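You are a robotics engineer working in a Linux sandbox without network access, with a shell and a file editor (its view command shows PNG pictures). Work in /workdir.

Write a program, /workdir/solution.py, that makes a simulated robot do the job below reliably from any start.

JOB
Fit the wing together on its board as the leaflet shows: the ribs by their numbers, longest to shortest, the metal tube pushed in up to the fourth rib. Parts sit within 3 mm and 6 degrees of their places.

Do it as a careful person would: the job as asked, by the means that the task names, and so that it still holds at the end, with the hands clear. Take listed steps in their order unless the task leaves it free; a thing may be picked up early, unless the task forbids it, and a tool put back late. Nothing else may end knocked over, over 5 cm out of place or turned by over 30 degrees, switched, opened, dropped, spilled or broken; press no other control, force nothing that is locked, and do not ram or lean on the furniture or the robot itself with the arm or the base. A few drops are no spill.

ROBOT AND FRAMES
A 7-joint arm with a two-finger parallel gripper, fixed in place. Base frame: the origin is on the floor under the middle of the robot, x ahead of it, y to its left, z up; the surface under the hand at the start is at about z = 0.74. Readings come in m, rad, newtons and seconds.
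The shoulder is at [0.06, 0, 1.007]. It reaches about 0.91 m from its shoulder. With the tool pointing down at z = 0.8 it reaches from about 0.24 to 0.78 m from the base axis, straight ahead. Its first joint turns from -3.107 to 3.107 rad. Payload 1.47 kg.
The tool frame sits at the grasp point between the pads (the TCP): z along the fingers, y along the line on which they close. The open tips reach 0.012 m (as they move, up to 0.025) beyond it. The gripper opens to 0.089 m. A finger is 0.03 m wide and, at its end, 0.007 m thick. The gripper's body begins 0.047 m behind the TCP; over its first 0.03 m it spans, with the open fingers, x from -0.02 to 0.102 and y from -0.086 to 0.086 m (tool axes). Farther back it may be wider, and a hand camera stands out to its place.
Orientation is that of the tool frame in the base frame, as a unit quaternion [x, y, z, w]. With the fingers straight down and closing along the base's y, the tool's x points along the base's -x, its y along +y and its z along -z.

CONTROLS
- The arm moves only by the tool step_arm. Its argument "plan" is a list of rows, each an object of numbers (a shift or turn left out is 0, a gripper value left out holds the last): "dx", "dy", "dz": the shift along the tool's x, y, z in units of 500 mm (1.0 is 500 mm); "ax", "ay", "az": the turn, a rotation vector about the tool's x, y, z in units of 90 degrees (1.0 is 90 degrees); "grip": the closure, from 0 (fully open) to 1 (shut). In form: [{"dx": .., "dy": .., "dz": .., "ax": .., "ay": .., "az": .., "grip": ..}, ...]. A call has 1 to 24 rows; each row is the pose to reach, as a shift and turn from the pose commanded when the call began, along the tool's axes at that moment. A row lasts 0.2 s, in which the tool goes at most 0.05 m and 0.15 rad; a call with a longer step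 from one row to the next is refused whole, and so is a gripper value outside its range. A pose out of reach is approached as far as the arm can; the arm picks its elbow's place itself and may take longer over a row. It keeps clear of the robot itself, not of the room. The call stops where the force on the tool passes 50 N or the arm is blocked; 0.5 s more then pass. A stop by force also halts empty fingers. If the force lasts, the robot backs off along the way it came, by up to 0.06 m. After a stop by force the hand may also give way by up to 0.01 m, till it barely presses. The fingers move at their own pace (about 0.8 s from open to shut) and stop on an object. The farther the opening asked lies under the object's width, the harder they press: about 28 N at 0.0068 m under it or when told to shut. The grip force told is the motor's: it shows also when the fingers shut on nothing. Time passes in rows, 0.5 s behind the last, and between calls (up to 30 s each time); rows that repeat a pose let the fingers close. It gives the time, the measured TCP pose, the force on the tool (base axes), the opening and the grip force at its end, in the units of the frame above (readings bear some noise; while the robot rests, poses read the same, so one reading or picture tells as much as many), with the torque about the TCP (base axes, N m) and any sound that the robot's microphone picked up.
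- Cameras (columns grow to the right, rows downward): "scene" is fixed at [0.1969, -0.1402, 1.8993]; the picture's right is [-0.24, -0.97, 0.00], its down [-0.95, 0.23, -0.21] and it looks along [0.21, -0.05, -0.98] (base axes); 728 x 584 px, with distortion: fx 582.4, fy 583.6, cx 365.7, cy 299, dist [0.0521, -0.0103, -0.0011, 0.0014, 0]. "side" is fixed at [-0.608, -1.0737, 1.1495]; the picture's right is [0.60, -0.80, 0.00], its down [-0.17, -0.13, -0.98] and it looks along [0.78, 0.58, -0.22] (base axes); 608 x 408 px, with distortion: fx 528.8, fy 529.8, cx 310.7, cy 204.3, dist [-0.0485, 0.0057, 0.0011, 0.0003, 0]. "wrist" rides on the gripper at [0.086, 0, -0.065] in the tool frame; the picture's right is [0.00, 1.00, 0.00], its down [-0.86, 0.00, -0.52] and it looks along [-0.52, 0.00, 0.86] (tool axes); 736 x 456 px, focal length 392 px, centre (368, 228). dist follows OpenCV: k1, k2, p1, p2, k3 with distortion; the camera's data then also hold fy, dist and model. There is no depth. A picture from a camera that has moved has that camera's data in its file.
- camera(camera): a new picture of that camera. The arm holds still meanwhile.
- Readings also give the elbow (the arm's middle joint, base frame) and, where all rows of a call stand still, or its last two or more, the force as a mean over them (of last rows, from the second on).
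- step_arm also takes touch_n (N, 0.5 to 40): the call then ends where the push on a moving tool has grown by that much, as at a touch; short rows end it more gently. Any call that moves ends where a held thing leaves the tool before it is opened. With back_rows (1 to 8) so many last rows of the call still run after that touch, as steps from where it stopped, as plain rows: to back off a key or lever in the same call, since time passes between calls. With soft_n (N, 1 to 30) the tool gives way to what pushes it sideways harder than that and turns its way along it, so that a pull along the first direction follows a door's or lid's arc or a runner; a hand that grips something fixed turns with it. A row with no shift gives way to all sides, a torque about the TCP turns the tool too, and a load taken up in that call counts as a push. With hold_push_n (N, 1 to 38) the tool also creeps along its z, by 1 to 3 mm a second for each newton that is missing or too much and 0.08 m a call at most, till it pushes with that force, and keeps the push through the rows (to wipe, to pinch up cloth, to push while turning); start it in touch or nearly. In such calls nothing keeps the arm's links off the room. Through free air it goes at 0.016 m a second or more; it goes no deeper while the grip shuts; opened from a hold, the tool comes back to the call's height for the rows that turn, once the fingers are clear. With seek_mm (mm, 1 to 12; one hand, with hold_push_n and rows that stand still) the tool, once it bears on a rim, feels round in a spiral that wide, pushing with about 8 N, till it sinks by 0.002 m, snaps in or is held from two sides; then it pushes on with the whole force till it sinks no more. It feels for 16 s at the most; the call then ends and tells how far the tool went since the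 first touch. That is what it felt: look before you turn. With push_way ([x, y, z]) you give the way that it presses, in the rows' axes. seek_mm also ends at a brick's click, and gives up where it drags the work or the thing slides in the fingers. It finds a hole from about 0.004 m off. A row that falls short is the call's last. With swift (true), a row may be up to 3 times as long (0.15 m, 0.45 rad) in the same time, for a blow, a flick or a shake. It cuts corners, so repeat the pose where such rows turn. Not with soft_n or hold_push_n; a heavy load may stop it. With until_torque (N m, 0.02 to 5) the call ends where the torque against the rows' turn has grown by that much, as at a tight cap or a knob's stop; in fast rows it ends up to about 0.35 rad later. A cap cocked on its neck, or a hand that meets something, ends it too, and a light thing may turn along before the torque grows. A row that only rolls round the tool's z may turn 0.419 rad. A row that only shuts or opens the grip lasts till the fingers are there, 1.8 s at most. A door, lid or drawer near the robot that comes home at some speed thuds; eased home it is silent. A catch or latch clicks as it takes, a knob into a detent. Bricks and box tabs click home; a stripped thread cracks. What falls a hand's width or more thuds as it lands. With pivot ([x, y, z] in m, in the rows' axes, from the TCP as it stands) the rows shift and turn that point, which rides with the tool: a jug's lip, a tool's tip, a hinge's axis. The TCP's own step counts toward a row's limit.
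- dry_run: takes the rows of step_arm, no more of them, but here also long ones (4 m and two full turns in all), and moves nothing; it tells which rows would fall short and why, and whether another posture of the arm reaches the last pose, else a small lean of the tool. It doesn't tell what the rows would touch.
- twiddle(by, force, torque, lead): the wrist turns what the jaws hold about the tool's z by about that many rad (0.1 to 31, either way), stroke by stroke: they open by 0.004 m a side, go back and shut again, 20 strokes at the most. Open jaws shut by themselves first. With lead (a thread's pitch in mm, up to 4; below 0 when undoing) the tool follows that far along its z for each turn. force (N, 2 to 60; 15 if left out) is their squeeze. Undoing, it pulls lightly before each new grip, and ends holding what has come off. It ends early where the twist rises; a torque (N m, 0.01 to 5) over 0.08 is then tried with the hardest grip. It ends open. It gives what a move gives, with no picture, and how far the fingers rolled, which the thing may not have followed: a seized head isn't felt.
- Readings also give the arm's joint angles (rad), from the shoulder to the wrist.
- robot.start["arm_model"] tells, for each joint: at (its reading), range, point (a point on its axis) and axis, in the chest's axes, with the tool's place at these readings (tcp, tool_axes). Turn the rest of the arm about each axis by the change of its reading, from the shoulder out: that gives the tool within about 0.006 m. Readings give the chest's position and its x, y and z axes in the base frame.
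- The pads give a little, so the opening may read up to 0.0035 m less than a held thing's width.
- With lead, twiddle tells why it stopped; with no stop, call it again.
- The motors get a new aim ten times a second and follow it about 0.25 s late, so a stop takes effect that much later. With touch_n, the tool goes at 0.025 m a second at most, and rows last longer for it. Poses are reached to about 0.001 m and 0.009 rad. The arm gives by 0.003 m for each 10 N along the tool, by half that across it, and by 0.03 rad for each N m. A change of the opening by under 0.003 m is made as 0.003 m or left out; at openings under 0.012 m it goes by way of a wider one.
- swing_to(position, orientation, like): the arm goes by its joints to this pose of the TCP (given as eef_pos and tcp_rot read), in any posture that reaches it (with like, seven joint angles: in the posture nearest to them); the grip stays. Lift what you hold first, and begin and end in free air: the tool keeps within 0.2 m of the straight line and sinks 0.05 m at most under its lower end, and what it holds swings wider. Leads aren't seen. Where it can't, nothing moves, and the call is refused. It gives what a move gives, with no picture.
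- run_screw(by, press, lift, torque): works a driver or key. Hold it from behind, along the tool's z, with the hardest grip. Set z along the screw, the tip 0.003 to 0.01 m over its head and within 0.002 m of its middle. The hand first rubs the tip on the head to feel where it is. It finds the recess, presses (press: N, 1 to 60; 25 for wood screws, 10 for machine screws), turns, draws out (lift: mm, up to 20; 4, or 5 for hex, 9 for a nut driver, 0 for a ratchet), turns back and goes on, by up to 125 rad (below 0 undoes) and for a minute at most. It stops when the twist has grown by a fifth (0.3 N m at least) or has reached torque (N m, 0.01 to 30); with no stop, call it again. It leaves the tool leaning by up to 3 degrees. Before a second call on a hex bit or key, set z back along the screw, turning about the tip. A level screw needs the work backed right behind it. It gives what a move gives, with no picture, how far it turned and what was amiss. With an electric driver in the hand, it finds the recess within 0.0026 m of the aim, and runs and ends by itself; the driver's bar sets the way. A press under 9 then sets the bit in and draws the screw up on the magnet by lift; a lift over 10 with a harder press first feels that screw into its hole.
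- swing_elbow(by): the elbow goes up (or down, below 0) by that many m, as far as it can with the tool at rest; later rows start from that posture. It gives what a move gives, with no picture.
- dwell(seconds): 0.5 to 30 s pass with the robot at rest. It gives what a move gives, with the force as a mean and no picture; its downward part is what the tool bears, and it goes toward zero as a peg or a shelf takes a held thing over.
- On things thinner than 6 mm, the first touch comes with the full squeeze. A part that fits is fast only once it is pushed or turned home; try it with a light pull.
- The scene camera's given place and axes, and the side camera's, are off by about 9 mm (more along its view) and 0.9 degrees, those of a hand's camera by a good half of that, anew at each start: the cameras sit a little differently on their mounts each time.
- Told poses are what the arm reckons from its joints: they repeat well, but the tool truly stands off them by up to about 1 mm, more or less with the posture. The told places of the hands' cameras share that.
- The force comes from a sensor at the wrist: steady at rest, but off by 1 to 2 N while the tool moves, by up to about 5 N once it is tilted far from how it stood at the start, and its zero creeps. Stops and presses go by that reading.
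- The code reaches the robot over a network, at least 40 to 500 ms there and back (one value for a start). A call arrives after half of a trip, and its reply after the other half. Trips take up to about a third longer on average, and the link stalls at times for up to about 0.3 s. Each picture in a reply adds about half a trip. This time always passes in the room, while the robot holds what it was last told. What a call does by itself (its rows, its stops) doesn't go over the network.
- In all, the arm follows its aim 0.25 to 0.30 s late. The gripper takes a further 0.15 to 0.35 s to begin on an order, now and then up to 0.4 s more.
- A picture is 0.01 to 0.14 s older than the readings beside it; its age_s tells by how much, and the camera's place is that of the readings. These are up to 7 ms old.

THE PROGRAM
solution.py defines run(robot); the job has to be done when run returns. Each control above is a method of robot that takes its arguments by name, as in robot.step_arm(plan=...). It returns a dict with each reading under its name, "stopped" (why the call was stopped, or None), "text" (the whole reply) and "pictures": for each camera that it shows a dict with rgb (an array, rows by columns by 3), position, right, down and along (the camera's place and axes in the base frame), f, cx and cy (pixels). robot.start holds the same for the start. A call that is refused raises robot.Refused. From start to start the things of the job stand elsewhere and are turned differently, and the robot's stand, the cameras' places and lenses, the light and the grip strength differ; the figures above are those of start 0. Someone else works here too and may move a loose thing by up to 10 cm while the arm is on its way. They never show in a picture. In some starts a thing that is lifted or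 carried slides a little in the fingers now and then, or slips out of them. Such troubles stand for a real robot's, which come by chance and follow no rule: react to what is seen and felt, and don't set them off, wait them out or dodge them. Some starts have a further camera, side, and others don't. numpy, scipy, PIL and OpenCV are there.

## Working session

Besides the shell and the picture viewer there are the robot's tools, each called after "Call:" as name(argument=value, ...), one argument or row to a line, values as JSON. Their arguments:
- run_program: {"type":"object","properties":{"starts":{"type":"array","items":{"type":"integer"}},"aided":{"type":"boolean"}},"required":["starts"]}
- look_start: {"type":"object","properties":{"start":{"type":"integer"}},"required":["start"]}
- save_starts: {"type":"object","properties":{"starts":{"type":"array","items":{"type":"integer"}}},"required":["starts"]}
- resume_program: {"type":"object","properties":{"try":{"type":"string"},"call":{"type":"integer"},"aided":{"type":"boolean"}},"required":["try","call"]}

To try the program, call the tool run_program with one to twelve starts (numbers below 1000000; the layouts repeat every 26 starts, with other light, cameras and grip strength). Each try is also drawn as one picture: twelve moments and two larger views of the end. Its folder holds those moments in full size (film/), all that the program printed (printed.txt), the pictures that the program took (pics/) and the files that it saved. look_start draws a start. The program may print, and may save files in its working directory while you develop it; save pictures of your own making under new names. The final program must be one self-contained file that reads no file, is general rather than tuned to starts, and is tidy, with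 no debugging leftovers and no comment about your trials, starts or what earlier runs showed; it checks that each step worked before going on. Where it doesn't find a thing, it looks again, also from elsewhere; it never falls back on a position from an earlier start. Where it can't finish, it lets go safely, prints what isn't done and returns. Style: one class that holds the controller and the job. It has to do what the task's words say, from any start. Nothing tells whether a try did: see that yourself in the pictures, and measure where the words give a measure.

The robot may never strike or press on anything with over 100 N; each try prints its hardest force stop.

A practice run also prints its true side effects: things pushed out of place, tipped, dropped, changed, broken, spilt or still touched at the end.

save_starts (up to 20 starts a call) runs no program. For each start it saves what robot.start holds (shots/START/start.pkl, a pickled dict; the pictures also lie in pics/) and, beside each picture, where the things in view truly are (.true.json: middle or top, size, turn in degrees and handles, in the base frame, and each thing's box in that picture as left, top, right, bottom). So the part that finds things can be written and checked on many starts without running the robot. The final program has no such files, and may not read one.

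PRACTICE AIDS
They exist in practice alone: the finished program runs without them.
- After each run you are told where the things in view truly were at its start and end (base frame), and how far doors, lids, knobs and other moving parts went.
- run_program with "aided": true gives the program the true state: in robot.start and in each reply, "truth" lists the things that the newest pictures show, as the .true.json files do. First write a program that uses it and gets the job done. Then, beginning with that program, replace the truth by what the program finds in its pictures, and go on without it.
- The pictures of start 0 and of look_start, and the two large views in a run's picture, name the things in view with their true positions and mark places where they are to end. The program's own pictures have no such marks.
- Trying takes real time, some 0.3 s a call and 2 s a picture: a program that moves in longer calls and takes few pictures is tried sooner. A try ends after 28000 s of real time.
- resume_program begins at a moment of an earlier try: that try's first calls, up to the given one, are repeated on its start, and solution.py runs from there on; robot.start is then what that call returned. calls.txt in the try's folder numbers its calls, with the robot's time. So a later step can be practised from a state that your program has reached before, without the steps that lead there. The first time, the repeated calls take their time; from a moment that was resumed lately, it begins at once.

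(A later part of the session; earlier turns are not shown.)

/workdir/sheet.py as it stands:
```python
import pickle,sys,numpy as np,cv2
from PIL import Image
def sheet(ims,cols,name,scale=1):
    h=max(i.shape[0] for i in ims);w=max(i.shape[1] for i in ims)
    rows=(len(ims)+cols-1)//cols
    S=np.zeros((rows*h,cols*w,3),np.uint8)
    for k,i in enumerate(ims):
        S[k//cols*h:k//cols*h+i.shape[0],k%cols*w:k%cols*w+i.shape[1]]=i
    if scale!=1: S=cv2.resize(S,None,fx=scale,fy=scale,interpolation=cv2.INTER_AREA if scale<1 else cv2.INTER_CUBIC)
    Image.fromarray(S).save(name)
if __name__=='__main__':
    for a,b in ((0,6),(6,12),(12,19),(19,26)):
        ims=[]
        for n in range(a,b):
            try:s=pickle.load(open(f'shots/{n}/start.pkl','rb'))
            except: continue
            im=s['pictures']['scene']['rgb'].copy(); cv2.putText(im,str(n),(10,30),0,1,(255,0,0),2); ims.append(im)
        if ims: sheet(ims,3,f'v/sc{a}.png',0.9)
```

```bash
cd /workdir; python3 sheet.py; python3 - <<'E'
import json,pickle
for n in range(26):
    th={}
    for c in ('scene','wrist','side'):
        try: T=json.load(open(f'shots/{n}/pics/000_{c}.true.json'))['things']
        except: continue
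        for t in T: th[(t['name'],tuple(t['size']))]=t
    s=pickle.load(open(f'shots/{n}/start.pkl','rb'))
    print('==',n,s['eef_pos'],s['tcp_rot'],s['chest position'],list(s['pictures']), s['pictures']['scene']['position'])
    for k,t in th.items():
        if n<3 or t['name']!='plywood rib' or t['size'][1]>0.155: print('   ',t['name'],t['centre'],t['size'],t['yaw'],t['tilt'],t['foot_top_z'],{a:b for a,b in t.items() if a not in('name','centre','size','yaw','tilt','foot_top_z','box')} or '')
E
```

```text
== 0 [0.4606, -0.0461, 1.0061] [0.0, 1.0, 0.0, 0.0] [0.0002, 0.0001, 1.007] ['scene', 'wrist', 'side'] [ 0.1969 -0.1402  1.8993]
    main spar [0.425, -0.402, 0.759] [0.334, 0.004, 0.014] 3.0 0 [0.752, 0.766] 
    rear spar [0.482, -0.715, 0.746] [0.334, 0.004, 0.012] -17.0 0 [0.74, 0.752] 
    leading edge [0.43, -0.496, 0.759] [0.334, 0.009, 0.014] 3.0 0 [0.752, 0.766] 
    trailing edge [0.432, -0.536, 0.756] [0.334, 0.022, 0.008] 3.0 0 [0.752, 0.76] 
    carbon spar [0.428, -0.464, 0.756] [0.32, 0.006, 0.009] 3.0 0 [0.752, 0.761] 
    joiner tube [0.435, -0.577, 0.756] [0.17, 0.008, 0.008] 3.0 10 [0.751, 0.761] 
    plywood rib [0.458, 0.239, 0.757] [0.004, 0.156, 0.027] -96.0 0 [0.744, 0.771] 
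    plywood rib [0.45, 0.161, 0.757] [0.004, 0.15, 0.026] -96.0 0 [0.744, 0.77] 
    plywood rib [0.463, 0.291, 0.756] [0.004, 0.144, 0.025] -96.0 0 [0.744, 0.769] 
    plywood rib [0.445, 0.11, 0.756] [0.004, 0.138, 0.024] -96.0 0 [0.744, 0.768] 
    plywood rib [0.455, 0.213, 0.756] [0.004, 0.132, 0.023] -96.0 0 [0.744, 0.767] 
    plywood rib [0.461, 0.265, 0.755] [0.004, 0.126, 0.022] -96.0 0 [0.744, 0.766] 
    plywood rib [0.447, 0.135, 0.755] [0.004, 0.12, 0.022] -96.0 0 [0.744, 0.766] 
    plywood rib [0.453, 0.187, 0.754] [0.004, 0.114, 0.021] -96.0 0 [0.744, 0.765] 
    wing tip block [0.309, 0.217, 0.748] [0.03, 0.111, 0.016] 139.0 0 [0.74, 0.756] 
    building board [0.425, -0.15, 0.753] [0.42, 0.235, 0.027] -90.0 0 [0.74, 0.767] 
== 1 [0.3723, -0.2753, 1.0768] [0.001, 1.0, -0.001, 0.0] [0.0001, 0.0, 1.007] ['scene', 'wrist', 'side'] [0.5956 0.0527 2.2331]
    main spar [0.515, -0.296, 0.759] [0.334, 0.004, 0.014] 1.0 6 [0.752, 0.766] 
    rear spar [0.526, -0.335, 0.758] [0.334, 0.004, 0.012] -5.0 0 [0.752, 0.764] 
    leading edge [0.519, -0.397, 0.759] [0.334, 0.009, 0.014] -5.0 0 [0.752, 0.766] 
    trailing edge [0.516, -0.437, 0.756] [0.334, 0.022, 0.008] -5.0 0 [0.752, 0.76] 
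    carbon spar [0.522, -0.365, 0.756] [0.32, 0.006, 0.009] -5.0 0 [0.752, 0.761] 
    joiner tube [0.512, -0.478, 0.756] [0.17, 0.008, 0.008] -5.0 10 [0.751, 0.761] 
    plywood rib [0.505, 0.432, 0.757] [0.004, 0.156, 0.027] -97.0 0 [0.744, 0.771] 
    plywood rib [0.496, 0.355, 0.757] [0.004, 0.15, 0.026] -97.0 0 [0.744, 0.77] 
    plywood rib [0.511, 0.484, 0.756] [0.004, 0.144, 0.025] -97.0 0 [0.744, 0.769] 
    plywood rib [0.489, 0.303, 0.756] [0.004, 0.138, 0.024] -97.0 0 [0.744, 0.768] 
    plywood rib [0.502, 0.407, 0.756] [0.004, 0.132, 0.023] -97.0 0 [0.744, 0.767] 
    plywood rib [0.508, 0.458, 0.755] [0.004, 0.126, 0.022] -97.0 0 [0.744, 0.766] 
    plywood rib [0.492, 0.329, 0.755] [0.004, 0.12, 0.022] -97.0 0 [0.744, 0.766] 
    plywood rib [0.499, 0.381, 0.754] [0.004, 0.114, 0.021] -97.0 0 [0.744, 0.765] 
    wing tip block [0.336, 0.447, 0.748] [0.03, 0.111, 0.016] -15.0 0 [0.74, 0.756] 
    strip rest [0.52, -0.389, 0.748] [0.208, 0.14, 0.017] -95.0 0 [0.74, 0.757] 
== 2 [-0.0274, 0.4213, 0.9929] [0.0, 1.0, 0.0, 0.0] [0.0001, -0.0, 1.007] ['scene', 'wrist', 'side'] [0.4041 0.4486 1.9412]
    main spar [0.63, 0.248, 0.759] [0.334, 0.004, 0.014] 46.0 0 [0.752, 0.766] 
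    rear spar [0.653, 0.225, 0.758] [0.334, 0.004, 0.012] 46.0 0 [0.752, 0.764] 
    leading edge [0.701, 0.008, 0.747] [0.334, 0.009, 0.014] -136.0 0 [0.74, 0.754] 
    trailing edge [0.726, 0.153, 0.756] [0.334, 0.022, 0.008] 46.0 0 [0.752, 0.76] 
    carbon spar [0.675, 0.203, 0.756] [0.32, 0.006, 0.009] 46.0 0 [0.752, 0.761] 
    joiner tube [0.756, 0.125, 0.756] [0.17, 0.008, 0.008] 46.0 10 [0.751, 0.761] 
    plywood rib [0.058, 0.679, 0.757] [0.004, 0.156, 0.027] -27.0 0 [0.744, 0.771] 
    plywood rib [0.127, 0.643, 0.757] [0.004, 0.15, 0.026] -27.0 0 [0.744, 0.77] 
    plywood rib [0.011, 0.702, 0.756] [0.004, 0.144, 0.025] -27.0 0 [0.744, 0.769] 
    plywood rib [0.174, 0.62, 0.756] [0.004, 0.138, 0.024] -27.0 0 [0.744, 0.768] 
    plywood rib [0.081, 0.667, 0.756] [0.004, 0.132, 0.023] -27.0 0 [0.744, 0.767] 
    plywood rib [0.035, 0.69, 0.755] [0.004, 0.126, 0.022] -27.0 0 [0.744, 0.766] 
    plywood rib [0.15, 0.632, 0.755] [0.004, 0.12, 0.022] -27.0 0 [0.744, 0.766] 
    plywood rib [0.104, 0.655, 0.754] [0.004, 0.114, 0.021] -27.0 0 [0.744, 0.765] 
    wing tip block [0.039, 0.52, 0.748] [0.03, 0.111, 0.016] -117.0 0 [0.74, 0.756] 
    rib rack [0.093, 0.661, 0.745] [0.212, 0.1, 0.011] -27.0 0 [0.74, 0.751] 
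== 3 [0.4321, 0.314, 1.0196] [0.0, 1.0, 0.0, 0.0] [0.0001, 0.0001, 1.0071] ['scene', 'wrist', 'side'] [0.5438 0.4141 1.948 ]
    main spar [0.596, 0.234, 0.759] [0.334, 0.004, 0.014] 50.0 0 [0.752, 0.766] 
    rear spar [0.774, -0.032, 0.746] [0.334, 0.004, 0.012] -148.0 0 [0.74, 0.752] 
    leading edge [0.669, 0.172, 0.759] [0.334, 0.009, 0.014] 50.0 0 [0.752, 0.766] 
    trailing edge [0.7, 0.147, 0.756] [0.334, 0.022, 0.008] 50.0 0 [0.752, 0.76] 
    carbon spar [0.644, 0.193, 0.756] [0.32, 0.006, 0.009] 50.0 0 [0.752, 0.761] 
    joiner tube [0.731, 0.121, 0.756] [0.17, 0.008, 0.008] 50.0 10 [0.751, 0.761] 
    plywood rib [0.152, 0.721, 0.757] [0.004, 0.156, 0.027] -68.0 0 [0.744, 0.771] 
    wing tip block [0.09, 0.497, 0.748] [0.03, 0.111, 0.016] 163.0 0 [0.74, 0.756] 
    building board [0.371, 0.371, 0.753] [0.42, 0.235, 0.027] -45.0 0 [0.74, 0.767] 
== 4 [-0.0009, 0.5206, 1.0524] [-0.001, 1.0, 0.0, 0.0] [0.0, 0.0001, 1.0069] ['scene', 'wrist', 'side'] [0.1233 0.3035 1.8934]
    main spar [0.661, 0.213, 0.759] [0.334, 0.004, 0.014] 48.0 0 [0.752, 0.766] 
    rear spar [0.685, 0.192, 0.758] [0.334, 0.004, 0.012] 48.0 0 [0.752, 0.764] 
    leading edge [0.731, 0.149, 0.759] [0.334, 0.009, 0.014] 48.0 0 [0.752, 0.766] 
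    trailing edge [0.761, 0.123, 0.756] [0.334, 0.022, 0.008] 48.0 0 [0.752, 0.76] 
    carbon spar [0.707, 0.17, 0.756] [0.32, 0.006, 0.009] 48.0 0 [0.752, 0.761] 
    joiner tube [0.792, 0.096, 0.756] [0.17, 0.008, 0.008] 48.0 10 [0.751, 0.761] 
    plywood rib [0.17, 0.645, 0.757] [0.004, 0.156, 0.027] -28.0 0 [0.744, 0.771] 
    wing tip block [0.02, 0.763, 0.748] [0.03, 0.111, 0.016] 153.0 0 [0.74, 0.756] 
    rib rack [0.205, 0.627, 0.745] [0.212, 0.1, 0.011] -28.0 0 [0.74, 0.751] 
== 5 [0.1323, 0.3436, 1.0237] [0.0, 1.0, 0.0, 0.0] [-0.0001, 0.0001, 1.0069] ['scene', 'wrist', 'side'] [ 0.545  -0.0295  1.797 ]
    main spar [0.686, 0.154, 0.759] [0.334, 0.004, 0.014] 48.0 0 [0.752, 0.766] 
    rear spar [0.759, 0.173, 0.758] [0.334, 0.004, 0.012] 48.0 0 [0.752, 0.764] 
    leading edge [0.756, 0.09, 0.759] [0.334, 0.009, 0.014] 48.0 0 [0.752, 0.766] 
    trailing edge [0.786, 0.063, 0.756] [0.334, 0.022, 0.008] 48.0 0 [0.752, 0.76] 
    carbon spar [0.732, 0.111, 0.756] [0.32, 0.006, 0.009] 48.0 0 [0.752, 0.761] 
    joiner tube [0.816, 0.036, 0.756] [0.17, 0.008, 0.008] 48.0 10 [0.751, 0.761] 
    plywood rib [0.224, 0.66, 0.757] [0.004, 0.156, 0.027] -63.0 0 [0.744, 0.771] 
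    wing tip block [0.199, 0.39, 0.748] [0.03, 0.111, 0.016] -136.0 0 [0.74, 0.756] 
    rib rack [0.241, 0.625, 0.745] [0.212, 0.1, 0.011] -63.0 0 [0.74, 0.751] 
== 6 [0.3911, -0.3113, 1.0225] [0.0, 1.0, 0.0, 0.001] [-0.0001, 0.0, 1.007] ['scene', 'wrist', 'side'] [0.087  0.3822 2.1882]
    main spar [0.5, -0.25, 0.759] [0.334, 0.004, 0.014] -2.0 0 [0.752, 0.766] 
    rear spar [0.499, -0.282, 0.758] [0.334, 0.004, 0.012] -2.0 0 [0.752, 0.764] 
    leading edge [0.496, -0.345, 0.759] [0.334, 0.009, 0.014] -2.0 0 [0.752, 0.766] 
    trailing edge [0.494, -0.385, 0.756] [0.334, 0.022, 0.008] -2.0 0 [0.752, 0.76] 
    carbon spar [0.497, -0.313, 0.756] [0.32, 0.006, 0.009] -2.0 0 [0.752, 0.761] 
    joiner tube [0.493, -0.426, 0.756] [0.17, 0.008, 0.008] -2.0 10 [0.751, 0.761] 
    plywood rib [0.445, 0.392, 0.757] [0.004, 0.156, 0.027] -111.0 0 [0.744, 0.771] 
    wing tip block [0.488, 0.568, 0.748] [0.03, 0.111, 0.016] 84.0 0 [0.74, 0.756] 
    strip rest [0.496, -0.337, 0.748] [0.208, 0.14, 0.017] -92.0 0 [0.74, 0.757] 
== 7 [0.4098, 0.3424, 1.0756] [0.0, 1.0, 0.0, 0.0] [-0.0, 0.0001, 1.007] ['scene', 'wrist', 'side'] [-0.051   0.2669  1.8349]
    main spar [0.641, 0.242, 0.747] [0.334, 0.004, 0.014] 43.0 0 [0.74, 0.754] 
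    rear spar [0.597, 0.113, 0.758] [0.334, 0.004, 0.012] 47.0 0 [0.752, 0.764] 
    leading edge [0.643, 0.07, 0.759] [0.334, 0.009, 0.014] 47.0 0 [0.752, 0.766] 
    trailing edge [0.672, 0.043, 0.756] [0.334, 0.022, 0.008] 47.0 0 [0.752, 0.76] 
    carbon spar [0.619, 0.092, 0.756] [0.32, 0.006, 0.009] 47.0 0 [0.752, 0.761] 
    joiner tube [0.702, 0.015, 0.756] [0.17, 0.008, 0.008] 47.0 10 [0.751, 0.761] 
    plywood rib [0.106, 0.657, 0.757] [0.004, 0.156, 0.027] -39.0 0 [0.744, 0.771] 
    wing tip block [-0.073, 0.636, 0.748] [0.03, 0.111, 0.016] 42.0 0 [0.74, 0.756] 
    building board [0.336, 0.336, 0.753] [0.42, 0.235, 0.027] -45.0 0 [0.74, 0.767] 
== 8 [0.0725, 0.474, 0.9924] [0.0, 1.0, 0.0, 0.0] [0.0, -0.0002, 1.007] ['scene', 'wrist', 'side'] [0.5053 0.1987 1.9198]
    main spar [0.604, 0.241, 0.755] [0.334, 0.004, 0.014] -132.0 3 [0.74, 0.769] 
    rear spar [0.725, -0.025, 0.746] [0.334, 0.004, 0.012] 50.0 0 [0.74, 0.752] 
    leading edge [0.658, 0.128, 0.759] [0.334, 0.009, 0.014] 44.0 0 [0.752, 0.766] 
    trailing edge [0.686, 0.1, 0.756] [0.334, 0.022, 0.008] 44.0 0 [0.752, 0.76] 
    carbon spar [0.636, 0.151, 0.756] [0.32, 0.006, 0.009] 44.0 0 [0.752, 0.761] 
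    joiner tube [0.715, 0.071, 0.756] [0.17, 0.008, 0.008] 44.0 10 [0.751, 0.761] 
    plywood rib [0.108, 0.712, 0.757] [0.004, 0.156, 0.027] -70.0 0 [0.744, 0.771] 
    wing tip block [0.014, 0.537, 0.748] [0.03, 0.111, 0.016] -169.0 0 [0.74, 0.756] 
    rib rack [0.121, 0.676, 0.745] [0.212, 0.1, 0.011] -70.0 0 [0.74, 0.751] 
== 9 [0.3773, 0.1049, 1.0887] [0.0, 1.0, 0.0, 0.0] [-0.0, 0.0, 1.007] ['scene', 'wrist', 'side'] [-0.0224  0.3162  1.7921]
    main spar [0.545, 0.237, 0.759] [0.334, 0.004, 0.014] 46.0 0 [0.752, 0.766] 
    rear spar [0.568, 0.214, 0.758] [0.334, 0.004, 0.012] 46.0 0 [0.752, 0.764] 
    leading edge [0.612, 0.17, 0.759] [0.334, 0.009, 0.014] 46.0 0 [0.752, 0.766] 
    trailing edge [0.641, 0.142, 0.756] [0.334, 0.022, 0.008] 46.0 0 [0.752, 0.76] 
    carbon spar [0.589, 0.192, 0.756] [0.32, 0.006, 0.009] 46.0 0 [0.752, 0.761] 
    joiner tube [0.67, 0.114, 0.756] [0.17, 0.008, 0.008] 46.0 10 [0.751, 0.761] 
    plywood rib [0.06, 0.722, 0.757] [0.004, 0.156, 0.027] -55.0 0 [0.744, 0.771] 
    wing tip block [0.038, 0.538, 0.748] [0.03, 0.111, 0.016] -123.0 0 [0.74, 0.756] 
    strip rest [0.607, 0.175, 0.748] [0.208, 0.14, 0.017] -44.0 0 [0.74, 0.757] 
== 10 [0.4603, -0.0511, 1.0469] [0.0, 1.0, 0.0, 0.0] [0.0, -0.0002, 1.0069] ['scene', 'wrist', 'side'] [ 0.6544 -0.0853  1.9255]
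    main spar [0.437, -0.406, 0.759] [0.334, 0.004, 0.014] 0.0 0 [0.752, 0.766] 
    rear spar [0.437, -0.438, 0.758] [0.334, 0.004, 0.012] 0.0 0 [0.752, 0.764] 
    leading edge [0.49, -0.66, 0.747] [0.334, 0.009, 0.014] 167.0 0 [0.74, 0.754] 
    trailing edge [0.436, -0.541, 0.756] [0.334, 0.022, 0.008] 0.0 0 [0.752, 0.76] 
    carbon spar [0.436, -0.469, 0.756] [0.32, 0.006, 0.009] 0.0 0 [0.752, 0.761] 
    joiner tube [0.435, -0.582, 0.756] [0.17, 0.008, 0.008] 0.0 10 [0.751, 0.761] 
    plywood rib [0.409, 0.288, 0.757] [0.004, 0.156, 0.027] -87.0 0 [0.744, 0.771] 
    wing tip block [0.541, 0.339, 0.748] [0.03, 0.111, 0.016] -13.0 0 [0.74, 0.756] 
    building board [0.425, -0.15, 0.753] [0.42, 0.235, 0.027] -90.0 0 [0.74, 0.767] 
== 11 [0.4554, -0.0838, 1.0463] [0.0, 1.0, 0.0, 0.0] [0.0, -0.0, 1.0068] ['scene', 'wrist', 'side'] [0.3584 0.0177 1.8471]
    main spar [0.421, -0.297, 0.759] [0.334, 0.004, 0.014] -1.0 0 [0.752, 0.766] 
    rear spar [0.421, -0.329, 0.758] [0.334, 0.004, 0.012] -1.0 0 [0.752, 0.764] 
    leading edge [0.419, -0.392, 0.759] [0.334, 0.009, 0.014] -1.0 0 [0.752, 0.766] 
    trailing edge [0.418, -0.432, 0.756] [0.334, 0.022, 0.008] -1.0 0 [0.752, 0.76] 
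    carbon spar [0.419, -0.36, 0.756] [0.32, 0.006, 0.009] -1.0 0 [0.752, 0.761] 
    joiner tube [0.418, -0.473, 0.756] [0.17, 0.008, 0.008] -1.0 10 [0.751, 0.761] 
    plywood rib [0.487, 0.345, 0.757] [0.004, 0.156, 0.027] -97.0 0 [0.744, 0.771] 
    wing tip block [0.343, 0.327, 0.748] [0.03, 0.111, 0.016] -8.0 0 [0.74, 0.756] 
    building board [0.425, -0.05, 0.753] [0.42, 0.235, 0.027] -90.0 0 [0.74, 0.767] 
== 12 [0.442, -0.1374, 1.0021] [0.0, 1.0, 0.0, 0.0] [0.0001, 0.0, 1.0071] ['scene', 'wrist', 'side'] [ 0.1635 -0.2292  1.9219]
    main spar [0.484, -0.355, 0.759] [0.334, 0.004, 0.014] -1.0 0 [0.752, 0.766] 
    rear spar [0.484, -0.387, 0.758] [0.334, 0.004, 0.012] -1.0 0 [0.752, 0.764] 
    leading edge [0.429, -0.636, 0.747] [0.334, 0.009, 0.014] -22.0 0 [0.74, 0.754] 
    trailing edge [0.482, -0.49, 0.756] [0.334, 0.022, 0.008] -1.0 0 [0.752, 0.76] 
    carbon spar [0.483, -0.418, 0.756] [0.32, 0.006, 0.009] -1.0 0 [0.752, 0.761] 
    joiner tube [0.481, -0.531, 0.756] [0.17, 0.008, 0.008] -1.0 10 [0.751, 0.761] 
    plywood rib [0.488, 0.317, 0.757] [0.004, 0.156, 0.027] -60.0 0 [0.744, 0.771] 
    wing tip block [0.347, 0.197, 0.748] [0.03, 0.111, 0.016] -144.0 0 [0.74, 0.756] 
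    building board [0.425, -0.1, 0.753] [0.42, 0.235, 0.027] -90.0 0 [0.74, 0.767] 
== 13 [0.401, 0.2305, 1.0386] [0.0, 1.0, 0.0, -0.001] [-0.0, -0.0001, 1.007] ['scene', 'wrist', 'side'] [0.607  0.1752 1.8653]
    main spar [0.727, 0.171, 0.759] [0.334, 0.004, 0.014] 34.0 0 [0.752, 0.766] 
    rear spar [0.744, 0.144, 0.758] [0.334, 0.004, 0.012] 34.0 0 [0.752, 0.764] 
    leading edge [0.778, 0.091, 0.759] [0.334, 0.009, 0.014] 34.0 0 [0.752, 0.766] 
    trailing edge [0.8, 0.058, 0.756] [0.334, 0.022, 0.008] 34.0 0 [0.752, 0.76] 
    carbon spar [0.761, 0.118, 0.756] [0.32, 0.006, 0.009] 34.0 0 [0.752, 0.761] 
    joiner tube [0.823, 0.024, 0.756] [0.17, 0.008, 0.008] 34.0 10 [0.751, 0.761] 
    plywood rib [0.253, 0.657, 0.757] [0.004, 0.156, 0.027] -37.0 0 [0.744, 0.771] 
    wing tip block [0.159, 0.555, 0.748] [0.03, 0.111, 0.016] 37.0 0 [0.74, 0.756] 
    building board [0.442, 0.301, 0.753] [0.42, 0.235, 0.027] -45.0 0 [0.74, 0.767] 
== 14 [0.4082, -0.2064, 1.0276] [0.0, 1.0, 0.0, 0.0] [-0.0, 0.0001, 1.0069] ['scene', 'wrist', 'side'] [0.3969 0.1781 1.8781]
    main spar [0.517, -0.195, 0.759] [0.334, 0.004, 0.014] 1.0 0 [0.752, 0.766] 
    rear spar [0.517, -0.227, 0.758] [0.334, 0.004, 0.012] 1.0 0 [0.752, 0.764] 
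    leading edge [0.518, -0.29, 0.759] [0.334, 0.009, 0.014] 1.0 0 [0.752, 0.766] 
    trailing edge [0.519, -0.33, 0.756] [0.334, 0.022, 0.008] 1.0 0 [0.752, 0.76] 
    carbon spar [0.517, -0.258, 0.756] [0.32, 0.006, 0.009] 1.0 0 [0.752, 0.761] 
    joiner tube [0.519, -0.371, 0.756] [0.17, 0.008, 0.008] 1.0 10 [0.751, 0.761] 
    plywood rib [0.572, 0.457, 0.757] [0.004, 0.156, 0.027] -97.0 0 [0.744, 0.771] 
    wing tip block [0.314, 0.374, 0.748] [0.03, 0.111, 0.016] 168.0 0 [0.74, 0.756] 
    strip rest [0.518, -0.282, 0.748] [0.208, 0.14, 0.017] -89.0 0 [0.74, 0.757] 
== 15 [0.2778, -0.3392, 1.0365] [0.0, 1.0, 0.0, 0.0] [0.0001, 0.0001, 1.0069] ['scene', 'wrist', 'side'] [ 0.2094 -0.3761  1.8434]
    main spar [0.521, -0.407, 0.759] [0.334, 0.004, 0.014] -23.0 0 [0.752, 0.766] 
    rear spar [0.508, -0.436, 0.758] [0.334, 0.004, 0.012] -23.0 0 [0.752, 0.764] 
    leading edge [0.483, -0.494, 0.759] [0.334, 0.009, 0.014] -23.0 0 [0.752, 0.766] 
    trailing edge [0.467, -0.531, 0.756] [0.334, 0.022, 0.008] -23.0 0 [0.752, 0.76] 
    carbon spar [0.495, -0.464, 0.756] [0.32, 0.006, 0.009] -23.0 0 [0.752, 0.761] 
    joiner tube [0.452, -0.568, 0.756] [0.17, 0.008, 0.008] -23.0 10 [0.751, 0.761] 
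    plywood rib [0.526, 0.322, 0.757] [0.004, 0.156, 0.027] -88.0 0 [0.744, 0.771] 
    wing tip block [0.319, 0.259, 0.748] [0.03, 0.111, 0.016] 164.0 0 [0.74, 0.756] 
    strip rest [0.486, -0.487, 0.748] [0.208, 0.14, 0.017] -113.0 0 [0.74, 0.757] 
== 16 [0.4684, -0.045, 1.0795] [0.0, 1.0, 0.0, 0.0] [0.0001, -0.0001, 1.0071] ['scene', 'wrist', 'side'] [0.1583 0.2055 1.8824]
    main spar [0.606, 0.095, 0.759] [0.334, 0.004, 0.014] 46.0 0 [0.752, 0.766] 
    rear spar [0.605, 0.052, 0.759] [0.334, 0.004, 0.012] 50.0 0 [0.753, 0.765] 
    leading edge [0.673, 0.028, 0.759] [0.334, 0.009, 0.014] 46.0 0 [0.752, 0.766] 
    trailing edge [0.702, 0.0, 0.756] [0.334, 0.022, 0.008] 46.0 0 [0.752, 0.76] 
    carbon spar [0.65, 0.05, 0.756] [0.32, 0.006, 0.009] 46.0 0 [0.752, 0.761] 
    joiner tube [0.731, -0.028, 0.756] [0.17, 0.008, 0.008] 46.0 10 [0.751, 0.761] 
    plywood rib [0.276, 0.688, 0.757] [0.004, 0.156, 0.027] -81.0 0 [0.744, 0.771] 
    wing tip block [0.163, 0.453, 0.748] [0.03, 0.111, 0.016] 56.0 0 [0.74, 0.756] 
    strip rest [0.667, 0.034, 0.748] [0.208, 0.14, 0.017] -44.0 0 [0.74, 0.757] 
== 17 [0.4408, -0.1426, 1.045] [0.0, 1.0, 0.001, 0.0] [0.0001, 0.0002, 1.007] ['scene', 'wrist', 'side'] [ 0.5118 -0.0579  1.9245]
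    main spar [0.525, -0.29, 0.759] [0.334, 0.004, 0.014] 1.0 0 [0.752, 0.766] 
    rear spar [0.526, -0.322, 0.758] [0.334, 0.004, 0.012] 1.0 0 [0.752, 0.764] 
    leading edge [0.526, -0.385, 0.759] [0.334, 0.009, 0.014] 1.0 0 [0.752, 0.766] 
    trailing edge [0.527, -0.425, 0.756] [0.334, 0.022, 0.008] 1.0 0 [0.752, 0.76] 
    carbon spar [0.526, -0.353, 0.756] [0.32, 0.006, 0.009] 1.0 0 [0.752, 0.761] 
    joiner tube [0.528, -0.466, 0.756] [0.17, 0.008, 0.008] 1.0 10 [0.751, 0.761] 
    plywood rib [0.618, 0.397, 0.757] [0.004, 0.156, 0.027] -118.0 0 [0.744, 0.771] 
    wing tip block [0.409, 0.37, 0.748] [0.03, 0.111, 0.016] -73.0 0 [0.74, 0.756] 
    building board [0.425, 0.0, 0.753] [0.42, 0.235, 0.027] -90.0 0 [0.74, 0.767] 
== 18 [0.2804, 0.372, 1.072] [0.0, 1.0, 0.0, 0.0] [0.0001, -0.0001, 1.0069] ['scene', 'wrist', 'side'] [ 0.171  -0.0052  1.8824]
    main spar [0.537, -0.241, 0.759] [0.334, 0.004, 0.014] 5.0 0 [0.752, 0.766] 
    rear spar [0.54, -0.273, 0.758] [0.334, 0.004, 0.012] 5.0 0 [0.752, 0.764] 
    leading edge [0.544, -0.336, 0.759] [0.334, 0.009, 0.014] 5.0 0 [0.752, 0.766] 
    trailing edge [0.548, -0.376, 0.756] [0.334, 0.022, 0.008] 5.0 0 [0.752, 0.76] 
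    carbon spar [0.541, -0.304, 0.756] [0.32, 0.006, 0.009] 5.0 0 [0.752, 0.761] 
    joiner tube [0.551, -0.416, 0.756] [0.17, 0.008, 0.008] 5.0 10 [0.751, 0.761] 
    plywood rib [0.58, 0.437, 0.757] [0.004, 0.156, 0.027] -83.0 0 [0.744, 0.771] 
    wing tip block [0.4, 0.583, 0.748] [0.03, 0.111, 0.016] -134.0 0 [0.74, 0.756] 
    rib rack [0.585, 0.399, 0.745] [0.212, 0.1, 0.011] -83.0 0 [0.74, 0.751] 
== 19 [0.3774, -0.1049, 1.0779] [0.0, 1.0, 0.0, 0.0] [-0.0001, -0.0001, 1.0071] ['scene', 'wrist', 'side'] [ 0.1095 -0.3067  1.9067]
    main spar [0.443, -0.315, 0.759] [0.334, 0.004, 0.014] 3.0 0 [0.752, 0.766] 
    rear spar [0.413, -0.606, 0.746] [0.334, 0.004, 0.012] 152.0 0 [0.74, 0.752] 
    leading edge [0.447, -0.41, 0.759] [0.334, 0.009, 0.014] 3.0 0 [0.752, 0.766] 
    trailing edge [0.449, -0.45, 0.756] [0.334, 0.022, 0.008] 3.0 0 [0.752, 0.76] 
    carbon spar [0.445, -0.378, 0.756] [0.32, 0.006, 0.009] 3.0 0 [0.752, 0.761] 
    joiner tube [0.45, -0.49, 0.756] [0.17, 0.008, 0.008] 3.0 10 [0.751, 0.761] 
    plywood rib [0.422, 0.378, 0.757] [0.004, 0.156, 0.027] -80.0 0 [0.744, 0.771] 
    wing tip block [0.278, 0.26, 0.748] [0.03, 0.111, 0.016] -154.0 0 [0.74, 0.756] 
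    building board [0.425, -0.05, 0.753] [0.42, 0.235, 0.027] -90.0 0 [0.74, 0.767] 
== 20 [0.0622, 0.4042, 0.9974] [0.0, 1.0, 0.0, 0.001] [-0.0001, 0.0001, 1.007] ['scene', 'wrist', 'side'] [-1.4000e-03  2.4620e-01  2.2183e+00]
    main spar [0.496, 0.46, 0.747] [0.334, 0.004, 0.014] 137.0 0 [0.74, 0.754] 
    rear spar [0.827, 0.07, 0.746] [0.334, 0.004, 0.012] 40.0 0 [0.74, 0.752] 
    leading edge [0.624, 0.136, 0.759] [0.334, 0.009, 0.014] 42.0 0 [0.752, 0.766] 
    trailing edge [0.651, 0.106, 0.756] [0.334, 0.022, 0.008] 42.0 0 [0.752, 0.76] 
    carbon spar [0.603, 0.16, 0.756] [0.32, 0.006, 0.009] 42.0 0 [0.752, 0.761] 
    joiner tube [0.678, 0.076, 0.756] [0.17, 0.008, 0.008] 42.0 10 [0.751, 0.761] 
    plywood rib [0.109, 0.693, 0.757] [0.004, 0.156, 0.027] -34.0 0 [0.744, 0.771] 
    wing tip block [0.068, 0.53, 0.748] [0.03, 0.111, 0.016] -160.0 0 [0.74, 0.756] 
    rib rack [0.142, 0.671, 0.745] [0.212, 0.1, 0.011] -34.0 0 [0.74, 0.751] 
== 21 [0.1229, 0.4948, 1.0177] [0.0, 1.0, 0.0, 0.0] [0.0001, -0.0001, 1.007] ['scene', 'wrist', 'side'] [0.2921 0.0088 1.8995]
    main spar [0.633, 0.126, 0.759] [0.334, 0.004, 0.014] 40.0 0 [0.752, 0.766] 
    rear spar [0.654, 0.102, 0.758] [0.334, 0.004, 0.012] 40.0 0 [0.752, 0.764] 
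    leading edge [0.832, -0.061, 0.747] [0.334, 0.009, 0.014] -115.0 0 [0.74, 0.754] 
    trailing edge [0.719, 0.022, 0.756] [0.334, 0.022, 0.008] 40.0 0 [0.752, 0.76] 
    carbon spar [0.673, 0.077, 0.756] [0.32, 0.006, 0.009] 40.0 0 [0.752, 0.761] 
    joiner tube [0.745, -0.009, 0.756] [0.17, 0.008, 0.008] 40.0 10 [0.751, 0.761] 
    plywood rib [0.185, 0.653, 0.757] [0.004, 0.156, 0.027] -49.0 0 [0.744, 0.771] 
    wing tip block [0.155, 0.438, 0.748] [0.03, 0.111, 0.016] 158.0 0 [0.74, 0.756] 
    rib rack [0.21, 0.623, 0.745] [0.212, 0.1, 0.011] -49.0 0 [0.74, 0.751] 
== 22 [0.457, 0.0753, 1.0091] [0.003, 1.0, -0.002, -0.002] [0.0, -0.0001, 1.0069] ['scene', 'wrist', 'side'] [0.6395 0.3379 1.8349]
    main spar [0.676, 0.201, 0.747] [0.334, 0.004, 0.014] 47.0 0 [0.74, 0.754] 
    rear spar [0.679, 0.087, 0.758] [0.334, 0.004, 0.012] 46.0 0 [0.752, 0.764] 
    leading edge [0.723, 0.043, 0.759] [0.334, 0.009, 0.014] 46.0 0 [0.752, 0.766] 
    trailing edge [0.752, 0.015, 0.756] [0.334, 0.022, 0.008] 46.0 0 [0.752, 0.76] 
    carbon spar [0.7, 0.065, 0.756] [0.32, 0.006, 0.009] 46.0 0 [0.752, 0.761] 
    joiner tube [0.781, -0.014, 0.756] [0.17, 0.008, 0.008] 46.0 10 [0.751, 0.761] 
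    plywood rib [0.179, 0.606, 0.757] [0.004, 0.156, 0.027] -45.0 0 [0.744, 0.771] 
    wing tip block [0.117, 0.44, 0.748] [0.03, 0.111, 0.016] -110.0 0 [0.74, 0.756] 
    building board [0.407, 0.265, 0.753] [0.42, 0.235, 0.027] -45.0 0 [0.74, 0.767] 
== 23 [0.1013, 0.407, 1.0149] [0.001, 1.0, 0.001, 0.0] [0.0002, 0.0001, 1.0069] ['scene', 'wrist', 'side'] [0.1738 0.0306 2.1824]
    main spar [0.649, 0.175, 0.759] [0.334, 0.004, 0.014] 41.0 0 [0.752, 0.766] 
    rear spar [0.67, 0.15, 0.758] [0.334, 0.004, 0.012] 41.0 0 [0.752, 0.764] 
    leading edge [0.711, 0.102, 0.759] [0.334, 0.009, 0.014] 41.0 0 [0.752, 0.766] 
    trailing edge [0.737, 0.072, 0.756] [0.334, 0.022, 0.008] 41.0 0 [0.752, 0.76] 
    carbon spar [0.69, 0.126, 0.756] [0.32, 0.006, 0.009] 41.0 0 [0.752, 0.761] 
    joiner tube [0.764, 0.041, 0.756] [0.17, 0.008, 0.008] 41.0 10 [0.751, 0.761] 
    plywood rib [0.124, 0.647, 0.757] [0.004, 0.156, 0.027] -53.0 0 [0.744, 0.771] 
    wing tip block [0.013, 0.59, 0.748] [0.03, 0.111, 0.016] 51.0 0 [0.74, 0.756] 
    rib rack [0.147, 0.615, 0.745] [0.212, 0.1, 0.011] -53.0 0 [0.74, 0.751] 
== 24 [0.4555, 0.0817, 1.008] [0.001, 1.0, 0.0, 0.0] [-0.0, 0.0001, 1.0069] ['scene', 'wrist', 'side'] [ 0.3066 -0.0283  1.8881]
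    main spar [0.388, -0.294, 0.758] [0.334, 0.004, 0.014] 16.0 4 [0.74, 0.775] 
    rear spar [0.427, -0.335, 0.758] [0.334, 0.004, 0.012] 9.0 0 [0.752, 0.764] 
    leading edge [0.436, -0.397, 0.759] [0.334, 0.009, 0.014] 9.0 0 [0.752, 0.766] 
    trailing edge [0.442, -0.437, 0.756] [0.334, 0.022, 0.008] 9.0 0 [0.752, 0.76] 
    carbon spar [0.431, -0.366, 0.756] [0.32, 0.006, 0.009] 9.0 0 [0.752, 0.761] 
    joiner tube [0.449, -0.477, 0.756] [0.17, 0.008, 0.008] 9.0 10 [0.751, 0.761] 
    plywood rib [0.435, 0.424, 0.757] [0.004, 0.156, 0.027] -76.0 0 [0.744, 0.771] 
    wing tip block [0.285, 0.369, 0.748] [0.03, 0.111, 0.016] -140.0 0 [0.74, 0.756] 
    building board [0.425, 0.0, 0.753] [0.42, 0.235, 0.027] -90.0 0 [0.74, 0.767] 
== 25 [0.3864, 0.0419, 1.0668] [0.0, 1.0, 0.0, 0.0] [-0.0001, -0.0001, 1.0069] ['scene', 'wrist', 'side'] [ 0.3477 -0.086   1.8084]
    main spar [0.664, 0.123, 0.759] [0.334, 0.004, 0.014] 64.0 0 [0.752, 0.766] 
    rear spar [0.693, 0.109, 0.758] [0.334, 0.004, 0.012] 64.0 0 [0.752, 0.764] 
    leading edge [0.749, 0.08, 0.759] [0.334, 0.009, 0.014] 64.0 0 [0.752, 0.766] 
    trailing edge [0.785, 0.063, 0.756] [0.334, 0.022, 0.008] 64.0 0 [0.752, 0.76] 
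    carbon spar [0.72, 0.094, 0.756] [0.32, 0.006, 0.009] 64.0 0 [0.752, 0.761] 
    joiner tube [0.821, 0.045, 0.756] [0.17, 0.008, 0.008] 64.0 10 [0.751, 0.761] 
    plywood rib [0.222, 0.642, 0.757] [0.004, 0.156, 0.027] -58.0 0 [0.744, 0.771] 
    wing tip block [0.129, 0.474, 0.748] [0.03, 0.111, 0.016] -34.0 0 [0.74, 0.756] 
    building board [0.442, 0.301, 0.753] [0.42, 0.235, 0.027] -45.0 0 [0.74, 0.767] 
```

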